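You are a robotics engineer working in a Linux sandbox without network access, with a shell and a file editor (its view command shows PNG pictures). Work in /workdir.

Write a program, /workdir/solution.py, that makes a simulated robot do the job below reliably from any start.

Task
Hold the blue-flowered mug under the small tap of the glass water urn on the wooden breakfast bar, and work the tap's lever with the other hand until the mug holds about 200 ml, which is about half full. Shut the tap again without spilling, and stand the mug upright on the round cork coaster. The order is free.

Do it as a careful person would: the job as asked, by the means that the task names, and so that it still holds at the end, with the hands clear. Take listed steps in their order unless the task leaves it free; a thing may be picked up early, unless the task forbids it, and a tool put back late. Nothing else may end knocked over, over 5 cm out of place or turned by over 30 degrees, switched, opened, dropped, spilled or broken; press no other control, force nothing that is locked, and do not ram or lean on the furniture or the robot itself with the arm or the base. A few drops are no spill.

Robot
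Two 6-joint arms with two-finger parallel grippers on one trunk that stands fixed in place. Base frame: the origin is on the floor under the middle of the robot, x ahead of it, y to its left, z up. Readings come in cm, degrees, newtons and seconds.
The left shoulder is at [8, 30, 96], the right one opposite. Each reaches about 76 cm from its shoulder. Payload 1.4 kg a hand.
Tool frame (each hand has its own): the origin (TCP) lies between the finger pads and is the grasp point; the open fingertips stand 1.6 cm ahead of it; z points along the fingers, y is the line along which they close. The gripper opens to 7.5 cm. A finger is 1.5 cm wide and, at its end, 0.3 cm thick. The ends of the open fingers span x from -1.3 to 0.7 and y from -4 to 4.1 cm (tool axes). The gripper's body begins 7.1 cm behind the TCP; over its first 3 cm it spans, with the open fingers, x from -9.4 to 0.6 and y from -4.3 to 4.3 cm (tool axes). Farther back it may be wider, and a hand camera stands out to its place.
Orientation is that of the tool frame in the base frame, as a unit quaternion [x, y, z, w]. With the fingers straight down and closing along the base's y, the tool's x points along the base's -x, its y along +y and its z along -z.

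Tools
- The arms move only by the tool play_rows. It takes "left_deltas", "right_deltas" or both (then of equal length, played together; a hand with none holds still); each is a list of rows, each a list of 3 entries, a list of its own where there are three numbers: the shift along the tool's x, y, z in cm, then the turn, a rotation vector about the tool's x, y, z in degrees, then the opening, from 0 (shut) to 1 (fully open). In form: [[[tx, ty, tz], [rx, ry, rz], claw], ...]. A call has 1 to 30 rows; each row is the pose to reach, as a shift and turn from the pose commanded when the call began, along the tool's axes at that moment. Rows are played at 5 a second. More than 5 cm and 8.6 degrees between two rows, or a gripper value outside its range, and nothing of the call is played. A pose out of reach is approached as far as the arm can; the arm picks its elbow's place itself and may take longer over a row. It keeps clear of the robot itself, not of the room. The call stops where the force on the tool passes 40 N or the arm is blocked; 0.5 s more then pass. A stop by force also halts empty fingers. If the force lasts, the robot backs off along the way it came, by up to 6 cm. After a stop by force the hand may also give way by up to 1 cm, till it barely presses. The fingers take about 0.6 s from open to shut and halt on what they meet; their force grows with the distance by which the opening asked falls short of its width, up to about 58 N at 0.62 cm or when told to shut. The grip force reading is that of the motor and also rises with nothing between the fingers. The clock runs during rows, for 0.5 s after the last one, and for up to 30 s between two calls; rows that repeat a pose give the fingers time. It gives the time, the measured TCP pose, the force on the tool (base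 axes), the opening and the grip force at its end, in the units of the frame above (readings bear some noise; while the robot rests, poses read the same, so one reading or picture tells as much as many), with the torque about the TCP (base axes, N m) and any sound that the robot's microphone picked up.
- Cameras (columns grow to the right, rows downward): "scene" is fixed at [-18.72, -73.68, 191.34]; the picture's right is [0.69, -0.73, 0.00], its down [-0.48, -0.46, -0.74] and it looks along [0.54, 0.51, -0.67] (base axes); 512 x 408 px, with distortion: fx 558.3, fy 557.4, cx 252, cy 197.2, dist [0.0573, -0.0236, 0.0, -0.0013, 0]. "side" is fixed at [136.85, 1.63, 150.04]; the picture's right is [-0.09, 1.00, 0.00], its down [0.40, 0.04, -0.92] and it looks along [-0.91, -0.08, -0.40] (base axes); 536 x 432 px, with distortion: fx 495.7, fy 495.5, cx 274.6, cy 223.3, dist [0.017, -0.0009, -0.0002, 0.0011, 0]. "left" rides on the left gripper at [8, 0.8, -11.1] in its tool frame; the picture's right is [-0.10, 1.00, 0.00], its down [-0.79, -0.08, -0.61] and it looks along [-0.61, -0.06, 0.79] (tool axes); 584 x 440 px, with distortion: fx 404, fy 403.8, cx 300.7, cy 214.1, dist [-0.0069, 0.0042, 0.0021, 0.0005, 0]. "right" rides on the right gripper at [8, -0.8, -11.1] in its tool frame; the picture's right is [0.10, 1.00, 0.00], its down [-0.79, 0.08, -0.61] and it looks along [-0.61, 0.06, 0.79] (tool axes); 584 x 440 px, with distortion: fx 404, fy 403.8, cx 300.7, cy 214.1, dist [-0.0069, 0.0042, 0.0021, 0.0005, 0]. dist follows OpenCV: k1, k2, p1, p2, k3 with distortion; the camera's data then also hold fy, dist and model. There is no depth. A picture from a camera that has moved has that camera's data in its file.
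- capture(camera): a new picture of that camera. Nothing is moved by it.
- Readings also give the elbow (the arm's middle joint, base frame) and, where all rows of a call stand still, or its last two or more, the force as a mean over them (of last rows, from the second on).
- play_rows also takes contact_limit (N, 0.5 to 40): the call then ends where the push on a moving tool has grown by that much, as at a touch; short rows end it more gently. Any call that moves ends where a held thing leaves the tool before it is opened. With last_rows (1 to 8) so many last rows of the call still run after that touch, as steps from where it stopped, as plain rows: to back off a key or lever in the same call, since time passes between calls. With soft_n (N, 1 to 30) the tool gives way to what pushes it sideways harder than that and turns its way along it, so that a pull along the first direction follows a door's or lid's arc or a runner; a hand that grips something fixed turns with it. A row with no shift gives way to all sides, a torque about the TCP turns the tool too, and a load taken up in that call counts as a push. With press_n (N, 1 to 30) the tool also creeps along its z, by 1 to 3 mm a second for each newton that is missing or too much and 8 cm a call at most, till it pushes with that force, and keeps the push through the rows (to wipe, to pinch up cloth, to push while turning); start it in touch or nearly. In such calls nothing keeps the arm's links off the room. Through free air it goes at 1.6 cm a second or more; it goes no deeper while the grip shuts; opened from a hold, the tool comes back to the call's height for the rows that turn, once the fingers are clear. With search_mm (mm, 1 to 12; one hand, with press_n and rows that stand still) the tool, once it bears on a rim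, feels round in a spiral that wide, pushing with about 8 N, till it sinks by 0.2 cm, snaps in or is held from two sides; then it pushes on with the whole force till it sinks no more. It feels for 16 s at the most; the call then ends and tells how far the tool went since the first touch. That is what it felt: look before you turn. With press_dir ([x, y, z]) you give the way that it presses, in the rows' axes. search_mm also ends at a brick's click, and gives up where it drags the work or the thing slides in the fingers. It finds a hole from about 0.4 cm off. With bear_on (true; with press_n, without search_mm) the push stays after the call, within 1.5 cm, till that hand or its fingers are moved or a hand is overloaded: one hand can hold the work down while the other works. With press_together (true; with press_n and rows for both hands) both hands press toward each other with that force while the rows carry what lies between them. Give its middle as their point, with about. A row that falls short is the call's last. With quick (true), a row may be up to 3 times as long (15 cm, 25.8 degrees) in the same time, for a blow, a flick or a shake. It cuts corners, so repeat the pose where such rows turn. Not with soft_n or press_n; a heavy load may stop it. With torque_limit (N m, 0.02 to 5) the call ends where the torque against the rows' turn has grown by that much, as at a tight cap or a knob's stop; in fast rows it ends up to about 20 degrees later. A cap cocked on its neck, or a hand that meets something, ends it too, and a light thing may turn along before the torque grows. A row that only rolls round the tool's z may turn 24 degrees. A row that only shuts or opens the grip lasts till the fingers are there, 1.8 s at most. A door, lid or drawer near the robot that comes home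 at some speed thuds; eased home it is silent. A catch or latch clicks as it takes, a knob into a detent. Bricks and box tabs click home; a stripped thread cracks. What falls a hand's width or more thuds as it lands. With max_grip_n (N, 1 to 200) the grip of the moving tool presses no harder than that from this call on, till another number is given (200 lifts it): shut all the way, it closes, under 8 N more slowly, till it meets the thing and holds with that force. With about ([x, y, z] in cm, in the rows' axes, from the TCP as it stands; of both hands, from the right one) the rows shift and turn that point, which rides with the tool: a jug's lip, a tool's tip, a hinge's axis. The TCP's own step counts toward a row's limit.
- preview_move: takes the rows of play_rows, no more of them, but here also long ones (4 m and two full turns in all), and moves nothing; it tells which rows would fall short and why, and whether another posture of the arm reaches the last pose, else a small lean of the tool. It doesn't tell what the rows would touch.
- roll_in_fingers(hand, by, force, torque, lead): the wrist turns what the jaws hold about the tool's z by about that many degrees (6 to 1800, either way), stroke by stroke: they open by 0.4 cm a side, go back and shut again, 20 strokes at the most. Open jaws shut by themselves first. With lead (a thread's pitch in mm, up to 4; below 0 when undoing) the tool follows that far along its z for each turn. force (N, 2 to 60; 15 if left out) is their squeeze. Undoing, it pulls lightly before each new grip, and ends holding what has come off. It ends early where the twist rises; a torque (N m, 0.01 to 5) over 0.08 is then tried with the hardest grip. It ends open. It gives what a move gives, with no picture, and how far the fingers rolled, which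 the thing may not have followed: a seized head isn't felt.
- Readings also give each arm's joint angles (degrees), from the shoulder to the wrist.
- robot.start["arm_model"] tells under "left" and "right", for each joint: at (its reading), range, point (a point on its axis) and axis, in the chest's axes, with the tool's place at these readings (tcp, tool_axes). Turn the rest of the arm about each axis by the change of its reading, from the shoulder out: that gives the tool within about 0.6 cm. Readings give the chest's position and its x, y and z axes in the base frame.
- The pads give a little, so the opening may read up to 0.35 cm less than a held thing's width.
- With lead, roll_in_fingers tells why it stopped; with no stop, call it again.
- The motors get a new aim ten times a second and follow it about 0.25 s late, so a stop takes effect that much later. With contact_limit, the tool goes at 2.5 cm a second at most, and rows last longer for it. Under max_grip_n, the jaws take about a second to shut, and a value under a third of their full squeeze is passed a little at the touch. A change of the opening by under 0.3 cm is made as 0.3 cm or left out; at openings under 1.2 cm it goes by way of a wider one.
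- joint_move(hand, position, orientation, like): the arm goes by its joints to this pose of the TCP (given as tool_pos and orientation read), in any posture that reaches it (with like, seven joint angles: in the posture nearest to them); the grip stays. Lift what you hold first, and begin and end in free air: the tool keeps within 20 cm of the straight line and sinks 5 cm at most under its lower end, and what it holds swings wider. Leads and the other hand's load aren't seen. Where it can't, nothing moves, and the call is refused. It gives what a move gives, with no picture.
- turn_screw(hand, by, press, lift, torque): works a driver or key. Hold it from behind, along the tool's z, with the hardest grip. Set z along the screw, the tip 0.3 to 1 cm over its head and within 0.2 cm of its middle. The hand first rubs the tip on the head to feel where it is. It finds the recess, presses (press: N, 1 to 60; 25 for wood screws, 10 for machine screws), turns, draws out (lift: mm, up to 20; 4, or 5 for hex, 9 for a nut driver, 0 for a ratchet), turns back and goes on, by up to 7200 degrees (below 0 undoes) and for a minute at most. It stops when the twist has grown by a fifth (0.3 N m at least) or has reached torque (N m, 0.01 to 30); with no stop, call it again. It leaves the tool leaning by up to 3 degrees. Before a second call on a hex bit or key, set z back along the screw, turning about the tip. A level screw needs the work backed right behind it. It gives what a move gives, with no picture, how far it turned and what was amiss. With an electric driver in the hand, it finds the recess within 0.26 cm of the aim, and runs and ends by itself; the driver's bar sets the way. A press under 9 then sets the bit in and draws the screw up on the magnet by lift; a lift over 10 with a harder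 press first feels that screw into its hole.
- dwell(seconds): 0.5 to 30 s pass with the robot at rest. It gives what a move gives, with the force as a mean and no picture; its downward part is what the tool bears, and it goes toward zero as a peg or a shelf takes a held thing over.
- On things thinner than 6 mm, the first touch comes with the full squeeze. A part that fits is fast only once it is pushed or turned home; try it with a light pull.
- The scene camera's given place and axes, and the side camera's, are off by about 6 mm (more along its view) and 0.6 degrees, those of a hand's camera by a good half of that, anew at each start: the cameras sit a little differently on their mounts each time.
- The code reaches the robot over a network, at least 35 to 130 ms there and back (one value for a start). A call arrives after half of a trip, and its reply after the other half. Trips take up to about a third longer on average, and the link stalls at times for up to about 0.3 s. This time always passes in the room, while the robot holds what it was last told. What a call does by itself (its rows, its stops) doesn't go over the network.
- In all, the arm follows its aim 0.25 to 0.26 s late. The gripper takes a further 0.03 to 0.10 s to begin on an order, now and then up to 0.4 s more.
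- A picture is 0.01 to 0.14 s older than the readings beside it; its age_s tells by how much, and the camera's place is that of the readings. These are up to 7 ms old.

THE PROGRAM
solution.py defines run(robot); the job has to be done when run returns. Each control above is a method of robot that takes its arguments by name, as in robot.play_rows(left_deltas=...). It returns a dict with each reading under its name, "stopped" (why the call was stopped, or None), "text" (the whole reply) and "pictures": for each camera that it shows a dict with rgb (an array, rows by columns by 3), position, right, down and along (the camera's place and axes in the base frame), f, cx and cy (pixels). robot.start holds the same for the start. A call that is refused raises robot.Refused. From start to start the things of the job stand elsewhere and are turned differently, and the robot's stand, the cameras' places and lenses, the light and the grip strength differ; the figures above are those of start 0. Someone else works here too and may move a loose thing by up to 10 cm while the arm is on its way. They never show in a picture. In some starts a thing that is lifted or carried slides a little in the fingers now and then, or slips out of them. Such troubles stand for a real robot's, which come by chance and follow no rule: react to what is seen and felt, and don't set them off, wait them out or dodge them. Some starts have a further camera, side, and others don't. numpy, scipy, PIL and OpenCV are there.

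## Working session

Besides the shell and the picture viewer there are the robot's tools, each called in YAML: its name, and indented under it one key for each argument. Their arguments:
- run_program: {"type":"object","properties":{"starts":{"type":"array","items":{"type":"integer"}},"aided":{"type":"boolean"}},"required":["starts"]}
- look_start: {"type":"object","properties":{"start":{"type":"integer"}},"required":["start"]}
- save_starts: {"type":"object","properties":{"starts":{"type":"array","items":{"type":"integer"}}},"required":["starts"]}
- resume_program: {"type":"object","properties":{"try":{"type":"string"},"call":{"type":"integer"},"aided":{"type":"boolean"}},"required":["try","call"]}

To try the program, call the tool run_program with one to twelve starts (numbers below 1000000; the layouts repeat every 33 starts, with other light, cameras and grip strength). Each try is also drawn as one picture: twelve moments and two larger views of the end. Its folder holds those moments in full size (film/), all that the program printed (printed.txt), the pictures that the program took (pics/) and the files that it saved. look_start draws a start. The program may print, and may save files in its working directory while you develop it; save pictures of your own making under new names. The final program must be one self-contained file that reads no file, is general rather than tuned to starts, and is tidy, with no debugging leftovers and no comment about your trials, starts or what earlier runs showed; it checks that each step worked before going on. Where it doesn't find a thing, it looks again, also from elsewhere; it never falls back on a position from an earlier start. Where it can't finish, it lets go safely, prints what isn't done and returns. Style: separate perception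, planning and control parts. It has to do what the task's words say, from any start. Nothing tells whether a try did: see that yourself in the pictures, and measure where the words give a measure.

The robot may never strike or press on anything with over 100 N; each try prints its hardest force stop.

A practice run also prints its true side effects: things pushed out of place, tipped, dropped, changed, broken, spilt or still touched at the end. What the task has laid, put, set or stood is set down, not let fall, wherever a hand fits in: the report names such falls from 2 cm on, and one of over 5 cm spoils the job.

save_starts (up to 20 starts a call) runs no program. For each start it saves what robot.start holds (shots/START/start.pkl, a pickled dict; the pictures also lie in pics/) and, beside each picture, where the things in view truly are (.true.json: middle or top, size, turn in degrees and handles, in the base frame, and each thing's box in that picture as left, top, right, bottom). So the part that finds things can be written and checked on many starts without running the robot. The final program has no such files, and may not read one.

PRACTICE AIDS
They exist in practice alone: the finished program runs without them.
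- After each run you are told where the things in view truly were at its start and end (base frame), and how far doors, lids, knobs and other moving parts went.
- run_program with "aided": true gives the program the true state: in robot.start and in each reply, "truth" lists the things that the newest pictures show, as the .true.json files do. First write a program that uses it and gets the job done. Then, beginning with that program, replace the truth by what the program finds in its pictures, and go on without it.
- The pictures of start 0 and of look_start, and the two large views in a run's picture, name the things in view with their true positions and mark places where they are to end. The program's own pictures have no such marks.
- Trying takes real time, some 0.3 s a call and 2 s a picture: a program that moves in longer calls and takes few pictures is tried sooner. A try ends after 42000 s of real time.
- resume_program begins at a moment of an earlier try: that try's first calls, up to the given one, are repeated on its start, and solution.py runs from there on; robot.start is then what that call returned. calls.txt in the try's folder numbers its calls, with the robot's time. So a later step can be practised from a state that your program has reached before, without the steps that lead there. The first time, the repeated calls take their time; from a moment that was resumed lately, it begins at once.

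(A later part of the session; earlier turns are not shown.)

```bash
cd /workdir && sed -n 800,1160p solution.py
```

```text
    return np.pi / 3 * (height - MUG_FLOOR) * (a * a + a * b + b * b)


def water_in(view, pose):
    """The volume of water, from the dark, greenish line that its surface draws round the far inner wall."""
    eye = carry(inverse(pose), view.eye)
    heights = np.arange(1.5, 9.6, 0.05)
    out = level(bearing(eye) + 180 + np.linspace(-75, 75, 61))
    z = (heights[:, None] - (mug_radius(heights)[:, None] - MUG_WALL) * (out @ pose[2, :3]))[..., None]
    rings = (mug_radius(z) - MUG_WALL) * out + z * UP
    at_rim = rings + (eye - rings) * (MUG_HEIGHT - z) / (eye[2] - z)
    light, shown = view.values("light", carry(pose, rings))
    green = view.values("green", carry(pose, rings))[0]
    shown &= np.hypot(at_rim[..., 0], at_rim[..., 1]) < MUG_RIM - MUG_WALL - 0.2
    line = light[10:] + light[:-10] - 2 * light[5:-5] + 2 * (green[4:-6] - green[10:])
    shown = shown[10:] & shown[5:-5] & shown[:-10]
    strength = np.array([np.median(row[ok]) if ok.sum() >= 12 else 0.0 for row, ok in zip(line, shown)])
    clear = (strength == ndimage.maximum_filter1d(strength, 21)) & (strength > max(0.08, 0.55 * strength.max()))
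    return float(volume_at(heights[5:-5][clear][-1] + 0.1)) if clear.any() else None


# =====================================================================
# Perception: the urn and its tap
# =====================================================================

# The urn's frame has its origin on the bar under the lever's pivot and x along the shut lever.
URN_AXIS = np.array([-12.3, 0.0, 0.0])
STAND_RADIUS, STAND_UNDER, STAND_TOP = 9.85, 12.35, 13.85
LEGS = URN_AXIS + 8.0 * level(np.arange(45, 360, 90))
GLASS_RADIUS, GLASS_TOP = 8.75, 25.0
PIPE_HEIGHT, PIPE_RADIUS = 15.8, 0.66
SPOUT = np.array([1.5, 0.0, 13.6])
LEVER_HEIGHT, LEVER_LENGTH, LEVER_RADIUS = 18.15, 4.96, 0.47


def stand_outline(eye):
    facing = bearing(eye - URN_AXIS) + np.linspace(-60, 60, 20)
    parts = [Edges.ring(STAND_RADIUS, z, facing).moved(frame(URN_AXIS)) for z in (STAND_UNDER, STAND_TOP)]
    for leg in LEGS:
        edges = Edges.rod(leg + 0.5 * UP, leg + STAND_UNDER * UP, 1.05, eye, 8)
        sight = edges.points + (eye - edges.points) * (STAND_UNDER - edges.points[:, 2:]) / (eye[2] - edges.points[:, 2:])
        parts.append(replace(edges, seen=np.hypot(*(sight - URN_AXIS)[:, :2].T) > STAND_RADIUS + 0.3))
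    return Edges.join(parts)


def lever_outline(eye, angle):
    lever = level(angle)
    tip = LEVER_LENGTH * lever + LEVER_HEIGHT * UP
    end = 0.3 * unit(np.cross(lever, eye - tip))
    return Edges.join([Edges.rod(tip - 5.2 * lever, tip - 0.3 * lever, LEVER_RADIUS, eye, 16),
                       Edges.line(tip - end, tip + end, lever, 4)])


def tap_outline(eye):
    return Edges.join([lever_outline(eye, 0.0), Edges.rod((-3.2, 0, PIPE_HEIGHT), (-0.9, 0, PIPE_HEIGHT), PIPE_RADIUS, eye, 6),
                       Edges.rod(SPOUT + 0.2 * UP, SPOUT + 1.1 * UP, PIPE_RADIUS, eye, 4)])


def any_edge(drop):
    return np.hypot(drop("light"), drop("cool")) / 0.3


def hide_behind_urn(view, pose):
    around = level(np.arange(0, 360, 15))
    hull = URN_AXIS + np.vstack([STAND_RADIUS * around + STAND_UNDER * UP, GLASS_RADIUS * around + GLASS_TOP * UP])
    view.cover(carry(pose, hull), np.linalg.norm(carry(pose, hull.mean(0)) - view.eye) + 10)


def fit_urn(views, pose, turned=2.0, shift=1.0, height=0.5):
    """The urn's pose, if it is near the given one."""
    def placed(x):
        return pose @ frame(URN_AXIS / 2) @ frame(x[1:], turn(2, x[0])) @ frame(-URN_AXIS / 2)

    def outline(x, view):
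        eye = carry(inverse(placed(x)), view.eye)
        return Edges.join([stand_outline(eye), tap_outline(eye)]).moved(placed(x))

    x, share, seen = fit_outline(views, outline, any_edge, (turned, shift, shift, height), (1, 2, 3))
    return placed(x) if share > 0.4 and seen >= 40 else None


def lever_angle(view, urn):
    """How far the lever stands open; 0 unless it is seen there clearly better than on its stop."""
    def score(angle):
        edges = lever_outline(carry(inverse(urn), view.eye), angle).moved(urn)
        strength = edge_profiles(view, edges, any_edge, np.arange(-1, 1.1, 0.5))[2]
        return (np.minimum(strength, 2).mean(1) * view.locate(edges.points)[1]).mean()

    angle = max(range(3, 50), key=score)
    return angle if score(angle) > max(map(score, range(-2, 3))) + 0.2 else 0


def urn_scores(view, places):
    """How much a view looks like the urn, clear water over a wooden stand, with its axis at each of the places."""
    toward = unit((view.eye - places) * (1, 1, 0))[..., None, :]
    angles = np.radians(np.linspace(-65, 65, 7))[:, None]
    out = np.cos(angles) * toward + np.sin(angles) * np.cross(toward, UP)
    score = 0.0
    for radius, height, sign in ((STAND_RADIUS, 13.1, -2), (GLASS_RADIUS, 16.0, 1), (GLASS_RADIUS, 19.0, 0.5), (GLASS_RADIUS, 22.0, 0.5)):
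        china, shown = view.values("china", places[..., None, :] + radius * out + height * UP)
        score = score + sign * (china - 0.65 * shown).mean(-1)
    return score


def find_urn(views, bar):
    """The urn's pose; the search begins with the tap pointing at the bar's near end."""
    places = bar.sheet(1.0)
    scores = sum(urn_scores(view, places) for view in views)
    return fit_urn(views, frame(places.reshape(-1, 3)[scores.argmax()], bar.pose[:3, :3]) @ frame(-URN_AXIS), 4.0, 1.6)


# =====================================================================
# Planning: room, free moves and places to look from
# =====================================================================

OPENING = 4.4
RESTS = {side: frame((31.5, y, 110.0), hand_axes(0, 45)) for side, y in zip(SIDES, (41.0, -41.0))}


def other(side):
    return SIDES[1 - SIDES.index(side)]


def from_box(points, low, high):
    beyond = np.maximum(np.subtract(low, points), points - high)
    return np.linalg.norm(np.maximum(beyond, 0), axis=-1) + np.minimum(beyond.max(-1), 0)


def from_drum(points, radius, height):
    return from_box(np.stack([np.hypot(points[..., 0], points[..., 1]), points[..., 2]], -1), (-radius, 0), (radius, height))


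def from_balls(centres, radii):
    """An obstacle made of balls."""
    return lambda points: (cdist(points.reshape(-1, 3), centres) - radii).min(1).reshape(points.shape[:-1])


@dataclass
class Scene:
    """Where things were last seen. The methods are obstacles: they tell how far points are from a thing."""
    bar: Bar
    urn: np.ndarray
    coaster: np.ndarray
    mug: np.ndarray

    def from_furniture(self, points):
        slab = from_box(carry(inverse(self.bar.pose), points), (-200, -BAR_WIDTH / 2, -100), (0, BAR_WIDTH / 2, 0.3))
        return np.minimum(slab, from_drum(carry(inverse(self.urn), points) - URN_AXIS, STAND_RADIUS, GLASS_TOP))

    def from_tap(self, points):
        local = carry(inverse(self.urn), points)
        return np.minimum(from_box(local, (-3, -0.8, SPOUT[2]), (2.2, 0.8, LEVER_HEIGHT)),
                          from_box(local, (-1, -0.5, LEVER_HEIGHT - 0.5), (LEVER_LENGTH, 0.5, LEVER_HEIGHT + 0.5)))

    def from_mug(self, points):
        local = carry(inverse(self.mug), points)
        return np.minimum(from_drum(local, MUG_RIM, MUG_HEIGHT), from_box(local, (0, -0.6, 2.0), (8.2, 0.6, 9.5)))


def clearance(arm, q, obstacles, gap=OPENING):
    centres, radii = arm.balls(q, gap)
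    return np.min([(obstacle(centres) - radii).min(-1) for obstacle in obstacles], 0)


def strain(slack, room):
    """0 for an arm at ease; it rises towards joint limits and obstacles, and is infinite too near them."""
    value = sum(np.maximum(0, lack) ** 2 for lack in ((14 - slack) / 6, (7 - slack) / 1.5, (3.5 - room) / 1.5))
    return np.where((slack > 2) & (room > 0.5), value, np.inf)


def strain_at(arm, poses, obstacles, gap=OPENING, less_slack=0.0, less_room=0.0):
    """The strain of an arm at tool poses, where it may do with less slack and less room than usual."""
    q = arm.joints(poses)
    slack, room = arm.slack(q) + less_slack, np.zeros(q.shape[:-1])
    if (slack > 2).any():
        room[slack > 2] = clearance(arm, q[slack > 2], obstacles, gap) + less_room
    return strain(slack, room)


def travel(a, b):
    return np.linalg.norm((a - b) * (1, 1, 0.7, 0.4, 0.4, 0.3), axis=-1)


def way_back(previous, node):
    """The nodes of a shortest path, from its source to the node."""
    nodes = [node]
    while previous[nodes[-1]] >= 0:
        nodes.append(previous[nodes[-1]])
    return nodes[::-1]


def plan_route(arm, start, goal, rest, obstacles, gap):
    """Joint angles at the corners of a way for the empty hand, drawing back or rising where it has to."""
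    ends, dodges = [start, goal, rest], ((5, 0), (12, 0), (0, 6), (6, 6), (13, 8), (5, 16))
    poses = ends + [shifted(drawn_back(end, back), up * UP) for end in ends for back, up in dodges]
    q = arm.joints(np.array(poses))
    a, b = np.triu_indices(len(q), 1)
    steps = q[a, None] + (q[b] - q[a])[:, None] * np.linspace(0, 1, 30)[:, None]
    room, slack = clearance(arm, steps, obstacles, gap), arm.slack(steps)
    tightest = min(1.0, room[0, 0] - 0.3, room[0, -1] - 0.3)
    free = (room.min(1) > tightest) & (slack.min(1) > min(1.0, slack[0, 0] - 0.5, slack[0, -1] - 0.5))
    cost = 4 + travel(q[a], q[b]) * (1 + (np.maximum(0, 4 - room) ** 2).mean(1))
    graph = sparse.csr_matrix((cost[free], (a[free], b[free])), shape=(len(q), len(q)))
    far, previous = dijkstra(graph, directed=False, indices=0, return_predecessors=True)
    if np.isinf(far[1]):
        raise NoWay("there is no free way for the hand")
    return q[way_back(previous, 1)]


def plan_vantages(arm, camera, near, target, obstacles, screens, distance, elevation):
    """Tool poses from which the camera sees the target past the screens and the fingers, each from its own bearing, best first."""
    azimuths, rises, spans = np.meshgrid(np.arange(0, 360, 15.0), elevation + np.arange(-14, 8, 7.0),
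                                         distance * np.array([0.9, 1.05, 1.25, 1.5]), indexing="ij")
    facing = turn(2, azimuths + 90) @ turn(0, -90 - rises)
    eyes = target - spans[..., None] * facing[..., 2]
    cameras = frame(eyes[..., None, :], facing[..., None, :, :] @ turn(2, np.arange(0, 360, 15.0)) @ turn(0, -13.0))
    poses = cameras @ inverse(camera)
    sights = target + (eyes - target)[..., None, :] * np.linspace(0.1, 1, 19)[:, None]
    hidden = np.maximum(0, 3.5 - np.min([screen(sights).min(-1) for screen in screens], 0))
    cost = np.where(hidden < 3, hidden ** 2, np.inf) + ((rises - elevation) / 6) ** 2 + (4 * (spans / distance - 1)) ** 2
    cost = cost[..., None] + strain_at(arm, poses, obstacles) + travel(arm.joints(poses), near) / 25
    cost, poses = cost.reshape(len(cost), -1), poses.reshape(len(cost), -1, 4, 4)
    return [poses[k, cost[k].argmin()] for k in np.argsort(cost.min(1)) if np.isfinite(cost[k].min())]


# =====================================================================
# Planning: grips, the station at the tap, and the mug's way
# =====================================================================

LIFT = 1.6
FILL_SPOT = np.array([2.8, 0.0, LIFT])
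YAWS = np.arange(0, 360, 15.0)
PINCH_HEIGHTS = {50: 7.6, 62: 8.8, 74: 9.65}  # by the hand's pitch: as deep as the finger fits into the mug
HOVER, STAND_OFF = 3.2, 9.0  # how far short of a grasp the hand stops to look


@dataclass(frozen=True)
class Grip:
    """A hold on the mug: by the handle (flank 0), or by the wall at the rim to the hand's left (1) or right (-1)."""
    side: str
    pitch: float
    flank: int = 0
    heading: float = 180.0  # the hand's, counted from the handle's bearing

    def tool(self):
        """The tool's pose in the mug's frame."""
        if self.flank == 0:
            return frame((6.3, 0.0, 6.8), hand_axes(180, self.pitch))
        place = (1.0, 3.5 * self.flank, PINCH_HEIGHTS[self.pitch])
        return frame(axes=turn(2, self.heading)) @ frame(place, turn(0, -5.0 * self.flank) @ hand_axes(0, self.pitch))

    def short_of(self, grasp, cm):
        """A pose some way behind the grasp, with the fingertips clear of the rim."""
        rise = MUG_HEIGHT + 2.4 - PINCH_HEIGHTS[self.pitch] if self.flank else 0.25 * cm
        return shifted(grasp, rise * UP - cm * unit(grasp[..., :3, 2] * (1, 1, 0)))

    def fits(self):
        """Whether the handle is where this grip needs it."""
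        return self.heading == 180 if self.flank == 0 else abs(wrap(self.heading + 100 * self.flank)) > 50

    def risk(self):
        return abs(self.pitch - 55) / 10 if self.flank == 0 else 1.5 + (self.pitch - 50) / 5


HANDLE_GRIPS = [Grip(side, pitch) for side in SIDES for pitch in (45, 55, 65)]
RIM_GRIPS = [Grip(side, pitch, flank, 0.0) for side in SIDES for pitch in PINCH_HEIGHTS for flank in (1, -1)]


@dataclass
class Station:
    """How the one hand holds the mug under the tap and the other turns the lever."""
    grip: Grip
    yaw: float  # the handle's bearing in the urn's frame
    pitch: float
    angle: float

    def mug(self, urn):
        return urn @ frame(FILL_SPOT, turn(2, self.yaw))

    def lever(self, urn, angle):
        """The tool's pose on the lever when that stands open by the angle."""
        return urn @ frame(axes=turn(2, angle)) @ frame((3.3, 0.0, LEVER_HEIGHT + 0.25), hand_axes(180, self.pitch))


def plan_station(arms, scene):
    """The easiest station; the hand nearer the coaster is preferred for the mug."""
    best = (np.inf, None)
    yaws = np.arange(-120, 121, 5.0)
    for grip, pitch, angle in itertools.product(HANDLE_GRIPS, (60, 70, 80, 90), (35, 27, 20)):
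        holder, worker = arms[grip.side], arms[other(grip.side)]
        station = Station(grip, yaws, pitch, angle)
        turning = station.lever(scene.urn, np.linspace(-3, angle, 5))
        turning = np.concatenate([turning, drawn_back(turning[:1], 5.0)])
        cost = strain_at(worker, turning, [scene.from_furniture], 3.0).max()
        if np.isfinite(cost):
            centres, radii = worker.balls(worker.joints(turning), 2.0)
            swept = from_balls(centres.reshape(-1, 3), np.tile(radii, len(turning)))
            cost = cost + strain_at(holder, station.mug(scene.urn) @ grip.tool(), [scene.from_furniture, scene.from_tap, swept], 1.0)
            cost += grip.risk() + abs(pitch - 80) / 10 + (35 - angle) / 8
            cost += 5 * (np.linalg.norm(holder.base - scene.coaster) > np.linalg.norm(worker.base - scene.coaster))
            if cost.min() < best[0]:
                best = (cost.min(), replace(station, yaw=yaws[cost.argmin()]))
    if best[1] is None:
        raise Trouble("the hands cannot both reach the tap")
    return best[1]


class Roadmap:
    """The ways in which the mug can be carried over the bar, set down and taken again by either hand.

    Its nodes are (grip, the hand's heading from the handle, place, the mug's yaw) for a held mug, then (place, yaw)
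    for a standing one. Place 0 and yaw 0 are the mug's present ones, and place 1 is the goal.
    misses counts for each grip how often it has just failed to take the mug.
    """

    def __init__(self, arms, scene, goal, full, misses):
        self.scene, self.misses = scene, misses
        self.grips = HANDLE_GRIPS + RIM_GRIPS
        places = carry(scene.urn, grid(FILL_SPOT[0] + 3.5 * np.arange(-8, 6), 3.5 * np.arange(-10, 11))).reshape(-1, 3)
        places = places[(scene.bar.inset(places) > 1.0) & (scene.from_furniture(places + 6 * UP) > MUG_RIM + 1)
                        & (np.linalg.norm(places - scene.coaster, axis=1) > COASTER_RADIUS + MUG_FOOT)]
        self.places = np.vstack([scene.mug[:3, 3], goal, places])
        self.places[:, 2] = scene.urn[2, 3]
        self.yaws = bearing(scene.mug[:3, 0]) + YAWS
        carrying, changing = np.moveaxis(np.array([self.costs(arms, grip, full) for grip in self.grips]), 1, 0)
        self.held = np.arange(carrying.size, dtype=np.int32).reshape(carrying.shape)
        self.standing = carrying.size + self.held[0, 0]
        spans = cdist(self.places, self.places)
        off_coaster = np.linalg.norm(self.places - scene.coaster, axis=1)
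        reach = np.where(off_coaster < COASTER_RADIUS + MUG_FOOT, 12.0, 5.2)
        reach[0] = max(reach[0], spans[0, 2:].min() + 2.5)
        a, b = np.nonzero(np.triu(spans < np.maximum(reach, reach[:, None])))
        edges = [(self.held, np.broadcast_to(self.standing, self.held.shape), changing)]
        for step in (-1, 0, 1):
            length = np.hypot(spans[a, b], 2.5 * step)[:, None].astype(np.float32) + 0.01
            cost = length * (carrying[:, :, a] + np.roll(carrying, step, -1)[:, :, b]) / 2
            edges.append((self.held[:, :, a], np.roll(self.held, step, -1)[:, :, b], cost))
        first, second, cost = (np.concatenate([edge[k][np.isfinite(edge[2])] for edge in edges]) for k in range(3))
        self.graph = sparse.csr_matrix((cost, (first, second)), shape=(self.standing.max() + 1,) * 2)

    def costs(self, arms, grip, full):
        """What a centimetre of carrying costs with the grip, and what taking or leaving the mug does."""
        scene, arm, idle = self.scene, arms[grip.side], arms[other(grip.side)]
        obstacles = [scene.from_furniture, scene.from_tap, from_balls(*idle.balls(idle.joints(RESTS[other(grip.side)]), OPENING))]
        grasps = frame(self.places[:, None], turn(2, self.yaws)) @ grip.tool()
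        inset = scene.bar.inset(self.places)
        carrying = 1 + strain_at(arm, shifted(grasps, LIFT * UP), obstacles, 1.0) + np.maximum(0, 5 - inset)[:, None] ** 2 / 2
        if grip.flank:
            carrying += 3 * (scene.from_furniture(self.places + 9 * UP) < 7.5)[:, None]
        approach = np.array([grasps, grip.short_of(grasps, HOVER), grip.short_of(grasps, STAND_OFF)])
        changing = np.array([strain_at(arm, poses, obstacles) for poses in approach]).max(0)
        last_resort = 20 + strain_at(arm, approach[:, 0], obstacles, less_slack=np.array([[4], [4], [20]]), less_room=1.0)
        changing[0] = np.minimum(changing[0], last_resort.max(0))
        changing = 40 + 15 * (changing + grip.risk() + 10 * (full and grip.flank != 0))
        changing[2:] += 15 * np.maximum(0, 7 - inset[2:, None])
        changing[2:][(inset[2:] < 4.5) | (np.linalg.norm(self.places[2:] - scene.coaster, axis=1) < 9.5)] = np.inf
        carrying[0] = np.minimum(carrying[0], 20)
        costs = np.full((2, len(YAWS)) + carrying.shape, np.inf, np.float32)
        for k, heading in enumerate(YAWS):
            turned = replace(grip, heading=heading)
            if turned.fits():
```

```bash
cd /workdir && sed -n 1160,1500p solution.py
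```

```text
            if turned.fits():
                costs[:, k] = np.roll([carrying, changing], -k if grip.flank else 0, -1)
                costs[1, k, 0] += 40 * self.misses[turned] * (self.misses[turned] - 1)
        return costs

    def nodes(self, grip):
        """The nodes of a mug held with the grip, by place and yaw."""
        kind = self.grips.index(replace(grip, heading=0.0) if grip.flank else grip)
        return self.held[kind, list(YAWS).index(grip.heading)]

    def first_leg(self, grip, goals):
        """From the present grip (None for a standing mug) towards the cheapest of the goal nodes.

        Returns the grip for the first leg, the mug's poses along it, and whether it ends at the goal.
        """
        source = self.standing[0, 0] if grip is None else self.nodes(grip)[0, 0]
        far, previous = dijkstra(self.graph, directed=False, indices=source, return_predecessors=True)
        goals = np.ravel(goals)
        if np.isinf(far[goals].min()):
            raise NoWay("the hands have no way to bring the mug there")
        way = way_back(previous, goals[far[goals].argmin()])
        legs = [list(nodes) for held, nodes in itertools.groupby(way, lambda node: node < self.held.size) if held]
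        kinds, headings, places, yaws = np.unravel_index(legs[0], self.held.shape)
        poses = frame(self.places[places], turn(2, self.yaws[yaws]))
        return replace(self.grips[kinds[0]], heading=YAWS[headings[0]]), list(poses), len(legs) == 1


# =====================================================================
# Control: the arms
# =====================================================================

FULL_GAP = 7.5
ROW, CALL_END = 0.2, 0.6  # seconds that a row takes, and that pass after a call's last one
LONGEST_LEAD = 7.0  # an arm that trails its command by much more counts as blocked


class Hand:
    """One hand. Poses are true poses; the command leads them by what the soft joints give to load and friction."""

    def __init__(self, body, side):
        self.body, self.side, self.arm = body, side, body.rig.arms[side]
        self.opening = FULL_GAP
        self.centre = np.zeros(3)  # of the weight borne, in the tool frame
        self.start_anew()

    def start_anew(self):
        """Takes the present pose for the commanded one, as the robot does after a stop."""
        self.weight, self.arm.bend = 0.0, np.zeros(6)
        self.goal, self.wanted = self.pose, self.joints
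        self.trim, self.drift = np.zeros(6), np.zeros(6)
        self.aim, self.aim_known = read_pose(self.body.reading, self.side), False

    @property
    def pose(self):
        return self.arm.true(read_pose(self.body.reading, self.side))

    @property
    def joints(self):
        return self.arm.joints(self.pose)

    @property
    def gap(self):
        return self.body.reading[f"{self.side}_finger_gap"]

    @property
    def twist(self):
        """The torque on the tool about the vertical."""
        return self.body.reading[f"{self.side}_ft_torque"][2]

    @property
    def balls(self):
        return self.arm.balls(self.joints, self.gap)

    def command(self, pose):
        """The next pose to command so that the tool goes to this one."""
        arm = self.arm
        self.goal = arm.attainable(pose)
        q = arm.joints(self.goal)
        self.drift = np.clip(self.drift + (q + self.trim - self.wanted) / 0.2, -1, 1)
        self.wanted = q + self.trim
        sag = arm.sag(self.goal, self.weight, self.centre)
        arm.bend = sag * (0, 0, 0, -0.28, -0.28, -0.28)
        lead = self.trim + sag + self.drift * arm.friction(q)
        far = apart(arm.pose(q + lead - arm.bend), self.goal)[0]
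        return arm.as_read(q + lead * LONGEST_LEAD / max(far, LONGEST_LEAD))

    def commands(self, poses, weight=None):
        """Commands for a pose a row, while the weight borne changes evenly to the one given."""
        weights = np.linspace(self.weight, self.weight if weight is None else weight, len(poses) + 1)[1:]
        return [self.command(pose) for pose, self.weight in zip(poses, weights)]

    def rows(self, aims):
        """Commanded poses in the robot's own terms."""
        return [[step[:3, 3].tolist(), rotvec(step[:3, :3]).tolist(), self.opening / FULL_GAP] for step in inverse(self.aim) @ aims]

    def follow(self, poses, weight=None):
        self.body.play({self.side: self.commands(poses, weight)})

    def sweep(self, corners):
        """Poses, one a row, along straight lines between joint angles."""
        self.trim[:] = 0
        poses = []
        for a, b in zip(corners, corners[1:]):
            fine = self.arm.pose(np.linspace(a, b, 21))
            rows = 20 * max(max(far / 3.2, angle / 6.5) for far, angle in map(apart, fine, fine[1:]))
            poses += list(self.arm.pose(np.linspace(a, b, int(rows) + 2))[1:])
        return poses + poses[-1:]

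    def reach(self, goal, cm=1.2, within=0.25, weight=None):
        """Goes straight to the goal, and takes up what friction leaves of the move."""
        goal = self.arm.attainable(goal)
        self.follow(between(self.goal, goal, cm, 4.0) + [goal], weight)
        for _ in range(4):
            far, angle = apart(self.pose, goal)
            lead = apart(self.aim, read_pose(self.body.reading, self.side))[0]
            if (far < within and angle < 1.2) or lead > LONGEST_LEAD - 0.5:
                return
            error = self.arm.joints(goal) - self.joints
            self.trim = np.clip(self.trim + np.clip(error, -1, 1) * (np.abs(error) > 0.1), -2.5, 2.5)
            self.follow([goal] * 2)

    def fingers(self, opening):
        self.opening = opening
        self.body.play({self.side: [self.aim] * 2})
        return self.gap


class Body:
    """The link to the robot: it plays rows for the hands and takes pictures."""

    def __init__(self, robot):
        self.robot, self.rig, self.reading = robot, Rig(robot.start), robot.start
        self.hands = {side: Hand(self, side) for side in SIDES}
        self.fixed_cameras = [name for name in self.rig.mounts if name not in SIDES]
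        self.scene = None

    @property
    def clock(self):
        return self.reading["clock"]

    def play(self, commands):
        """Plays one commanded pose a row for each hand named."""
        rows = {}
        for side, poses in commands.items():
            rows[side] = [self.hands[side].aim]
            for pose in poses:
                rows[side] += between(rows[side][-1], pose, 4.8, 8.4)
        count = max(map(len, rows.values()))
        for first in range(1, count, 30):
            aims = {side: np.array(poses + poses[-1:] * count)[first:min(first + 30, count)] for side, poses in rows.items()}
            try:
                self.reading = self.robot.play_rows(**{f"{side}_deltas": self.hands[side].rows(aims[side]) for side in aims})
            except self.robot.Refused as refusal:
                raise Trouble(f"a move was refused ({refusal})") from refusal
            for side in aims:
                self.hands[side].aim = aims[side][-1]
            why = self.reading["stopped"] or next((key for key in self.reading if "out of reach" in key), None)
            if why:
                for hand in self.hands.values():
                    hand.start_anew()
                raise Trouble(f"a move ended early ({why})")

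    def look(self, name):
        """A new picture, with what the arms and the urn hide in it."""
        picture = self.robot.capture(camera=name)["pictures"][name]
        view = self.rig.view(name, picture, self.hands[name].gap if name in SIDES else None)
        for side in SIDES:
            if side != name:
                view.cover_balls(*self.hands[side].balls)
        if self.scene:
            hide_behind_urn(view, self.scene.urn)
        return view

    def fixed_looks(self):
        return [self.look(name) for name in self.fixed_cameras]

    def obstacles(self, side):
        return [self.scene.from_furniture, self.scene.from_tap, self.scene.from_mug, from_balls(*self.hands[other(side)].balls)]

    def go(self, side, goal):
        """Takes an empty hand to the goal, round whatever is in the way."""
        hand = self.hands[side]
        if apart(hand.goal, goal) > (0.1, 0.1):
            route = plan_route(hand.arm, hand.goal, goal, RESTS[side], self.obstacles(side), max(hand.gap, hand.opening))
            hand.follow(hand.sweep(route))

    def rest(self, side):
        """Takes an empty hand out of the way; where it comes to stand tells where its command lies."""
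        hand = self.hands[side]
        self.go(side, RESTS[side])
        if not hand.aim_known:
            hand.aim, hand.aim_known = hand.aim @ inverse(hand.goal) @ hand.pose, True

    def vantages(self, side, target, distance, elevation):
        obstacles, hand = self.obstacles(side), self.hands[side]
        return plan_vantages(hand.arm, self.rig.camera(side), hand.joints, target, obstacles,
                             [obstacles[0], obstacles[-1]], distance, elevation)

    def visit(self, side, target, distance, elevation, count):
        """Takes a hand to some vantages on the target, one after the other."""
        for vantage in self.vantages(side, target, distance, elevation)[:count]:
            try:
                self.go(side, vantage)
            except NoWay:
                continue
            yield vantage


# =====================================================================
# Control: looking round
# =====================================================================

# For the left hand, and mirrored for the right: place, heading, pitch, roll and opening.
FIRST_TOUR = [((36, 38, 120), 20, 50, 95, FULL_GAP), ((34, 18, 122), 0, 55, 105, 0), ((34, 28, 134), -5, 70, 110, 0),
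              ((36, 24, 116), -10, 42, 45, FULL_GAP), ((36, 26, 118), -35, 55, 0, FULL_GAP),
              ((34, 26, 117), 0, 42, -75, 0), ((34, 34, 118), -15, 50, 75, 0)]
SECOND_TOUR = [((36, 44, 122), 5, 58, 90, FULL_GAP), ((35, 20, 127), 10, 64, 100, 0), ((36, 22, 119), -20, 52, 60, 0),
               ((38, 32, 119), -25, 52, 10, 0), ((32, 30, 120), -5, 55, 95, 0)]


def mirrored(side, place, heading, pitch, roll):
    sign = 1 if side == "left" else -1
    return frame(np.multiply(place, (1, sign, 1)), hand_axes(sign * heading, pitch, sign * roll))


def raise_hands(body):
    """Draws both hands back from the bar and lifts them over it."""
    commands = {}
    for side, hand in body.hands.items():
        y = hand.pose[1, 3]
        corners = [hand.pose, frame((28, y, 90), hand.pose[:3, :3]), frame((28, y, 104), hand_axes(0, 20)),
                   mirrored(side, (30, 34, 116), 0, 50, 30)]
        commands[side] = hand.commands(smoothed(corners, 3.0, 6.0, 1))
    body.play(commands)


def tour(body, stops):
    """Pictures from both hands at each of the stops."""
    views = []
    for *where, opening in stops:
        commands = {}
        for side, hand in body.hands.items():
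            hand.opening = opening
            commands[side] = hand.commands(hand.sweep([hand.joints, hand.arm.joints(mirrored(side, *where))]))
        body.play(commands)
        views += [body.look(side) for side in SIDES]
    return views


def survey(body):
    """Calibrates the arms and cameras, and finds the things of the job."""
    views = []
    raise_hands(body)
    for stops in (FIRST_TOUR, SECOND_TOUR):
        fresh = tour(body, stops) + body.fixed_looks()
        views += fresh
        pairs = matched_sights(views)
        if not pairs or min(body.rig.calibrate(views, pairs).values()) < 30:
            continue
        bar = find_bar(views, pairs)
        urn = find_urn(views, bar) if bar else None
        if urn is None:
            continue
        for view in fresh:
            hide_behind_urn(view, urn)
        coaster, mug = find_coaster(fresh, bar), find_mug(fresh, bar)
        if coaster is not None and mug is not None:
            body.scene = Scene(bar, urn, coaster, mug)
            for hand in body.hands.values():
                hand.goal = hand.pose
            return
    raise Trouble("the urn, the mug and the coaster were not all found")


def search(body, find, last_place, free_sides):
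    """Looks for a thing all over the bar, from more and more places, till it is found."""
    for turn_number in range(4):
        views = []
        for side in free_sides:
            vantages = body.vantages(side, last_place, 38.0, 40.0)
            if vantages:
                body.go(side, vantages[2 * turn_number % len(vantages)])
                views.append(body.look(side))
                body.rest(side)
        found = find(views + body.fixed_looks(), body.scene.bar)
        if found is not None:
            return found
    raise Trouble("a thing is not to be seen on the bar")


# =====================================================================
# Control: handling the mug
# =====================================================================

MUG_WEIGHT, WATER_WEIGHT = 2.3, 0.0098  # N, and N per ml
EMPTY_GAP, WIDEST_GAP = 0.12, 1.8  # the fingers' gap on the mug or the lever lies between these
FLATTEST_PITCH = 70.0  # of a hand on the handle; any flatter, its camera comes down on the bar


class Carrier:
    """Takes, carries and sets down the mug, handing it on by way of the bar where one grip will not do."""

    def __init__(self, body):
        self.body, self.scene = body, body.scene
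        self.grip = self.pattern = None
        self.in_hand = None  # the mug's pose in the holding tool's frame
        self.floor = None  # the bar's height as the holding hand finds it
        self.water = 0.0
        self.misses = Counter()

    @property
    def hand(self):
        return self.body.hands[self.grip.side]

    @property
    def weight(self):
        return MUG_WEIGHT + WATER_WEIGHT * self.water

    def off_coaster(self, mug):
        return np.linalg.norm((mug[:3, 3] - self.scene.coaster)[:2])

    def ground(self, mug):
        """The height of the coaster over the bar, if the mug is above it."""
        return COASTER_HEIGHT * (self.off_coaster(mug) < COASTER_RADIUS + MUG_FOOT)

    def lifted(self, mug):
        """The mug's pose, upright and just clear of the bar and of the coaster if that is near."""
        near = self.off_coaster(mug) < COASTER_RADIUS + MUG_FOOT + 3
        return frame((*mug[:2, 3], self.floor + LIFT + COASTER_HEIGHT * near), turn(2, bearing(mug[:3, 0])))

    def tool_for(self, mug):
        """The tool's pose for one of the held mug, which is left to lean where levelling it would lay the hand too flat."""
        fingers = (mug @ inverse(self.in_hand))[:3, 2]
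        excess = max(np.degrees(np.arccos(-fingers[2])) - max(FLATTEST_PITCH, self.grip.pitch + 5), 0.0)
        lean = Rotation.from_rotvec(excess * unit(np.cross(UP, fingers)), degrees=True).as_matrix()
        return frame(mug[:3, 3] + MUG_FOOT * np.sin(np.radians(excess)) * UP, lean @ mug[:3, :3]) @ inverse(self.in_hand)

    def sight(self, side, handle=False):
        """Measures the standing mug with a hand's camera; returns how far it is from where it was expected."""
        view = self.body.look(side)
        mug = fit_mug([view], self.scene.mug, shifts=(1.3,), height=0.5, strict=True)
```

```bash
cd /workdir && sed -n 1500,1815p solution.py
```

```text
        mug = fit_mug([view], self.scene.mug, shifts=(1.3,), height=0.5, strict=True)
        if mug is None:
            raise Trouble("the mug is not where it was")
        if handle:
            turned = with_handle([view] + self.body.fixed_looks(), mug, trust=0.25)
            mug = mug if turned is None else turned
        far, angle = apart(mug, self.scene.mug)
        self.scene.mug = mug
        return far, angle

    def pick_up(self, grip):
        body, hand = self.body, self.body.hands[grip.side]
        self.misses[grip] += 1
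        body.rest(other(grip.side))
        hand.opening = OPENING
        body.go(grip.side, hand.arm.attainable(grip.short_of(self.scene.mug @ grip.tool(), STAND_OFF)))
        if self.sight(grip.side, handle=True)[1] > 20:
            raise Trouble("the mug's handle is not where it was")
        for _ in range(3):
            hand.reach(grip.short_of(self.scene.mug @ grip.tool(), HOVER), within=0.4)
            if self.sight(grip.side)[0] < 0.7:
                break
        else:
            raise Trouble("the mug does not keep its place")
        mug = self.scene.mug
        self.grip, self.in_hand, self.floor = grip, inverse(grip.tool()), mug[2, 3] - self.ground(mug)
        hand.reach(mug @ grip.tool(), cm=0.7)
        if not EMPTY_GAP < hand.fingers(0.0) < WIDEST_GAP:
            raise Trouble("the fingers missed the mug")
        self.misses.clear()
        view = body.look(grip.side)
        seated = fit_mug([view], mug, tilt=2.0 if grip.flank else 0.1, shifts=(0.4,), height=0.15)
        mug = mug if seated is None else seated
        self.in_hand, self.pattern = inverse(hand.pose) @ mug, Pattern(view, mug)
        hand.centre = carry(self.in_hand, (0.3, 0, 4.5))
        hand.reach(shifted(hand.goal, LIFT * UP), cm=0.3, within=0.5, weight=self.weight)
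        self.check_hold()

    def check_hold(self):
        """Measures how the mug lies in the fingers now."""
        hand = self.hand
        mug = self.pattern.follow(self.body.look(hand.side), hand.pose @ self.in_hand, hand.pose)
        if mug is None or hand.gap < EMPTY_GAP or apart(mug @ self.grip.tool(), hand.pose)[1] > 14:
            raise Trouble("the mug has slipped")
        self.scene.mug, self.in_hand = mug, inverse(hand.pose) @ mug

    def hold_at(self, mug):
        """Brings the held mug to a nearby pose."""
        self.hand.reach(self.tool_for(mug), cm=0.6, within=0.35, weight=self.weight)
        self.scene.mug = self.hand.pose @ self.in_hand

    def carry_along(self, poses):
        """Carries the mug low over the bar and checks the hold on the way, more often when there is water in it."""
        corners = [self.hand.goal @ self.in_hand] + [self.lifted(pose) for pose in poses]
        way = [pose for a, b in zip(corners, corners[1:]) for pose in between(a, b, 2.0, 8.0)]
        for piece in np.array_split(way, np.ceil(len(way) / (3 if self.water else 7))):
            piece = smoothed([self.hand.goal @ self.in_hand, *piece], 1.1, 4.1, 5)
            self.hand.follow([self.tool_for(pose) for pose in piece])
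            self.check_hold()
        self.hold_at(corners[-1])

    def set_down(self):
        """Lowers the mug till it bears its own weight, lets go and draws back."""
        if self.grip is None:
            return
        hand, grip = self.hand, self.grip
        if hand.opening == 0 and hand.gap > EMPTY_GAP:
            mug = hand.goal @ self.in_hand
            self.scene.mug = frame((*mug[:2, 3], self.floor + self.ground(mug)), turn(2, bearing(mug[:3, 0])))
            hand.follow(smoothed([hand.goal, self.tool_for(self.scene.mug)], 0.35, 2.0, 3))
            hand.follow([shifted(hand.goal, -0.2 * UP)] * 6, weight=0.0)
        self.grip, hand.weight = None, 0.0
        hand.fingers(OPENING)
        hand.follow(smoothed([hand.goal] + [grip.short_of(hand.pose, cm) for cm in (1.0, STAND_OFF)], 1.0, 4.0, 1))

    def bring(self, goal, grip=None):
        """Carries the mug to the goal pose: held with the grip, or else held in any way in which it can be set down there."""
        for _ in range(8):
            roadmap = Roadmap(self.body.rig.arms, self.scene, goal[:3, 3], self.water > 0, self.misses)
            ends = roadmap.standing[1]
            if grip:
                ends = roadmap.nodes(grip)[1, np.abs(wrap(roadmap.yaws - bearing(goal[:3, 0]))) < 15]
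            first_grip, poses, arrives = roadmap.first_leg(self.grip, ends)
            if self.grip is None:
                self.pick_up(first_grip)
            if arrives and grip:
                poses[-1] = goal
            self.carry_along(poses[1:] or poses)
            if arrives:
                return
            self.set_down()
            self.sight(first_grip.side, handle=True)
        raise Trouble("the mug does not get there")

    def coaster_in(self, view):
        """Where the coaster is, measured against the mug in the same picture."""
        scene = self.scene
        mug = fit_mug_afar(view, scene.mug)
        if mug is None:
            return None
        view.cover(mug_hull(mug), np.linalg.norm(mug[:3, 3] - view.eye) - MUG_RIM)
        skew = (mug - scene.mug)[:3, 3]
        top = self.floor + COASTER_HEIGHT if self.grip else scene.mug[2, 3]
        coaster = fit_coaster([view], np.r_[scene.coaster[:2], top] + skew, 1.3)
        return None if coaster is None else coaster - skew

    def sight_coaster(self, free_sides):
        """Looks for the coaster under the mug, then anywhere on the bar; returns how far the mug is from its middle."""
        body, scene = self.body, self.scene
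        hand_views = (body.look(side) for side in free_sides for _ in body.visit(side, scene.coaster + 3 * UP, 32.0, 42.0, 3))
        fixed_views = (body.look(name) for name in body.fixed_cameras)
        coaster = next((c for c in map(self.coaster_in, itertools.chain(hand_views, fixed_views)) if c is not None), None)
        scene.coaster = search(body, find_coaster, scene.coaster, free_sides) if coaster is None else coaster
        return self.off_coaster(scene.mug)

    def stand_on_coaster(self):
        body, scene = self.body, self.scene
        nearer_first = sorted(SIDES, key=lambda side: np.linalg.norm(body.hands[side].arm.base - scene.coaster))
        for _ in range(5):
            if self.grip is None and self.off_coaster(scene.mug) < COASTER_RADIUS:
                if self.sight_coaster(nearer_first) < COASTER_RADIUS - MUG_FOOT:
                    return
            self.bring(frame(scene.coaster))
            helper = other(self.grip.side)
            near = self.sight_coaster([helper]) < 3.0
            body.rest(helper)
            if near:
                self.check_hold()
                self.hold_at(self.lifted(frame(scene.coaster, scene.mug[:3, :3])))
                self.set_down()
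        raise Trouble("the mug does not stand well on the coaster")

    def find_mug_again(self):
        self.scene.mug = search(self.body, find_mug, carry(self.scene.mug, (0, 0, 5)), SIDES)


# =====================================================================
# Control: working the tap
# =====================================================================

TARGET, TOLERANCE = 200.0, 10.0
FIRST_POUR, BLIND_POUR = 100.0, 45.0
DEAD_ANGLE = 3.0  # no water runs below this
USUAL_FLOW = 0.31  # ml a second for each degree beyond it
STOP_TWIST = 0.4  # N m, clearly more than the lever's friction


class Filler:
    """Fills the held mug in a few pours, looking at the water and learning the flow between them."""

    def __init__(self, carrier):
        self.carrier, self.body, self.scene = carrier, carrier.body, carrier.scene
        self.urn = self.scene.urn  # as the lever hand's camera sees it
        self.station = None
        self.dose = 0.0  # degrees beyond the dead angle, times seconds
        self.flow = USUAL_FLOW
        self.on_lever = self.tap_lost = False

    @property
    def hand(self):
        return self.body.hands[other(self.station.grip.side)]

    def inspect(self):
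        """Looks at the tap and the mug together and brings the mug under the spout; returns the lever's angle and the water seen."""
        body, carrier, side = self.body, self.carrier, self.hand.side
        carrier.check_hold()
        if abs(self.scene.mug[2, 3] - carrier.lifted(self.scene.mug)[2, 3]) > 0.5:
            carrier.hold_at(carrier.lifted(self.scene.mug))
        for _ in body.visit(side, carry(self.scene.mug, MUG_HEIGHT * UP), 24.0, 50.0, 5):
            for _ in range(3):
                view = body.look(side)
                urn, mug = fit_urn([view], self.urn), fit_mug_afar(view, self.scene.mug)
                if urn is None or mug is None:
                    break
                self.urn = urn
                error = (carry(urn, FILL_SPOT) - carry(mug, MUG_HEIGHT * UP)) * (1, 1, 0)
                if np.linalg.norm(error) < 0.8:
                    return lever_angle(view, urn), water_in(view, mug)
                carrier.hold_at(carrier.lifted(shifted(self.scene.mug, error)))
        self.tap_lost = True
        raise Trouble("the mug is not seen under the tap")

    def take_lever(self, angle):
        """Grips the lever, which has been seen open by the angle; returns the hand's heading at which it is shut."""
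        hand = self.hand
        hand.opening = 3.0
        self.body.go(hand.side, drawn_back(self.station.lever(self.urn, angle), 4.5))
        view = self.body.look(hand.side)
        urn = fit_urn([view], self.urn, turned=0.7, shift=0.5, height=0.4)
        self.urn = self.urn if urn is None else urn
        if angle:
            angle = lever_angle(view, self.urn)
            self.body.go(hand.side, drawn_back(self.station.lever(self.urn, angle), 4.5))
        grasp = self.station.lever(self.urn, angle)
        hand.reach(drawn_back(grasp, 3.5), within=0.4)
        self.on_lever = True
        hand.reach(grasp, cm=0.8, within=0.3)
        if not EMPTY_GAP < hand.fingers(0.0) < WIDEST_GAP:
            self.tap_lost = True
            raise Trouble("the fingers missed the lever")
        return self.heading() - angle

    def leave_lever(self):
        if self.on_lever:
            self.hand.fingers(3.0)
            self.hand.follow(between(self.hand.goal, drawn_back(self.hand.goal, 5.0), 1.0, 4.0))
            self.on_lever = False

    def heading(self):
        """The hand's heading, counted from the shut lever's."""
        return wrap(bearing(self.hand.pose[:3, 2]) - bearing(-self.urn[:3, 0]))

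    def swing(self, start, end, rows):
        self.hand.follow([self.station.lever(self.urn, angle) for angle in np.linspace(start, end, rows + 1)[1:]])

    def shut(self, stop, lag):
        """Turns the lever back to the given heading, and on till its stop is felt; returns the time when the flow ended."""
        ended = self.body.clock
        for extra in (1.5, 2.7, 3.9, 5.1):
            now = self.heading()
            with suppress(Trouble):
                self.swing(now, stop - lag - extra, max(int((now - stop) / 7), 0) + 2)
            if now > stop + DEAD_ANGLE:
                ended = self.body.clock
            if self.heading() < stop + 0.7 and self.hand.twist > STOP_TWIST:
                break
        return ended

    def pour(self, volume):
        """Opens the tap for as long as the volume takes, while the holding arm takes up the weight."""
        body, carrier, holder = self.body, self.carrier, self.carrier.hand
        stop = self.take_lever(0)
        carrier.check_hold()
        angle = asked = float(np.clip(DEAD_ANGLE + volume / self.flow / 2.5, 10.0, self.station.angle))
        rows, opened = int(asked / 7) + 2, body.clock
        try:
            self.swing(0.0, asked, rows)
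            opened, angle = body.clock, self.heading() - stop
            flow = self.flow * max(angle - DEAD_ANGLE, 0.4 * asked)
            while (left := volume / flow - (body.clock - opened) - rows * ROW - CALL_END) > CALL_END and holder.gap > EMPTY_GAP:
                count = int(np.clip(round((left - CALL_END) / ROW), 1, 20))
                poured = flow * (body.clock - opened + count * ROW + CALL_END + rows * ROW / 2)
                holder.follow([holder.goal] * count, carrier.weight + WATER_WEIGHT * poured)
        finally:
            ended = self.shut(stop, float(np.clip(asked - angle, 0.0, 3.0)))
            dose = max(angle - DEAD_ANGLE, 0.0) * (ended - opened)
            self.dose += dose
            carrier.water += self.flow * dose
        self.leave_lever()

    def fill(self):
        body, carrier, scene = self.body, self.carrier, self.scene
        if self.tap_lost:
            self.urn = scene.urn = search(body, find_urn, carry(scene.urn, SPOUT), SIDES)
            self.tap_lost = False
        self.station = plan_station(body.rig.arms, scene)
        body.rest(self.hand.side)
        carrier.bring(self.station.mug(scene.urn), self.station.grip)
        for _ in range(10):
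            angle, water = self.inspect()
            if self.dose and angle:
                self.shut(self.take_lever(angle), 1.0)
                self.leave_lever()
                continue
            seen = water is not None and 0.4 < water / max(carrier.water, 1.0) < 2.5
            if seen:
                carrier.water, self.flow = water, water / self.dose
            if carrier.water > TARGET - TOLERANCE:
                body.rest(self.hand.side)
                return
            missing = TARGET - carrier.water
            self.pour(missing if seen else min(missing, BLIND_POUR if self.dose else FIRST_POUR))
        raise Trouble("the mug does not fill")


# =====================================================================
# The job
# =====================================================================

ATTEMPTS = 16


def withdraw(body, carrier, filler):
    """Leaves the lever, sets the mug down if it is held, and takes both hands away, as far as each of these works."""
    steps = [filler.leave_lever, carrier.set_down] + [partial(body.rest, side) for side in SIDES]
    for step in steps:
        for _ in range(3):
            with suppress(Trouble):
                step()
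                break


def run(robot):
    body = Body(robot)
    try:
        survey(body)
    except Trouble as trouble:
        print(f"Nothing is done, as {trouble}.")
        return
    carrier = Carrier(body)
    filler = Filler(carrier)
    todo = [("fill the mug", filler.fill), ("stand it on the coaster", carrier.stand_on_coaster)]
    for attempt in range(ATTEMPTS):
        try:
            if attempt:
                carrier.find_mug_again()
            while todo:
                todo[0][1]()
                todo.pop(0)
        except Trouble as trouble:
            print(f"Could not {todo[0][0]} this time, as {trouble}.")
        withdraw(body, carrier, filler)
        if not todo:
            print(f"The mug stands on the coaster with about {carrier.water:.0f} ml of water.")
            return
    print("Not done: " + "; ".join(name for name, _ in todo) + ".")
```

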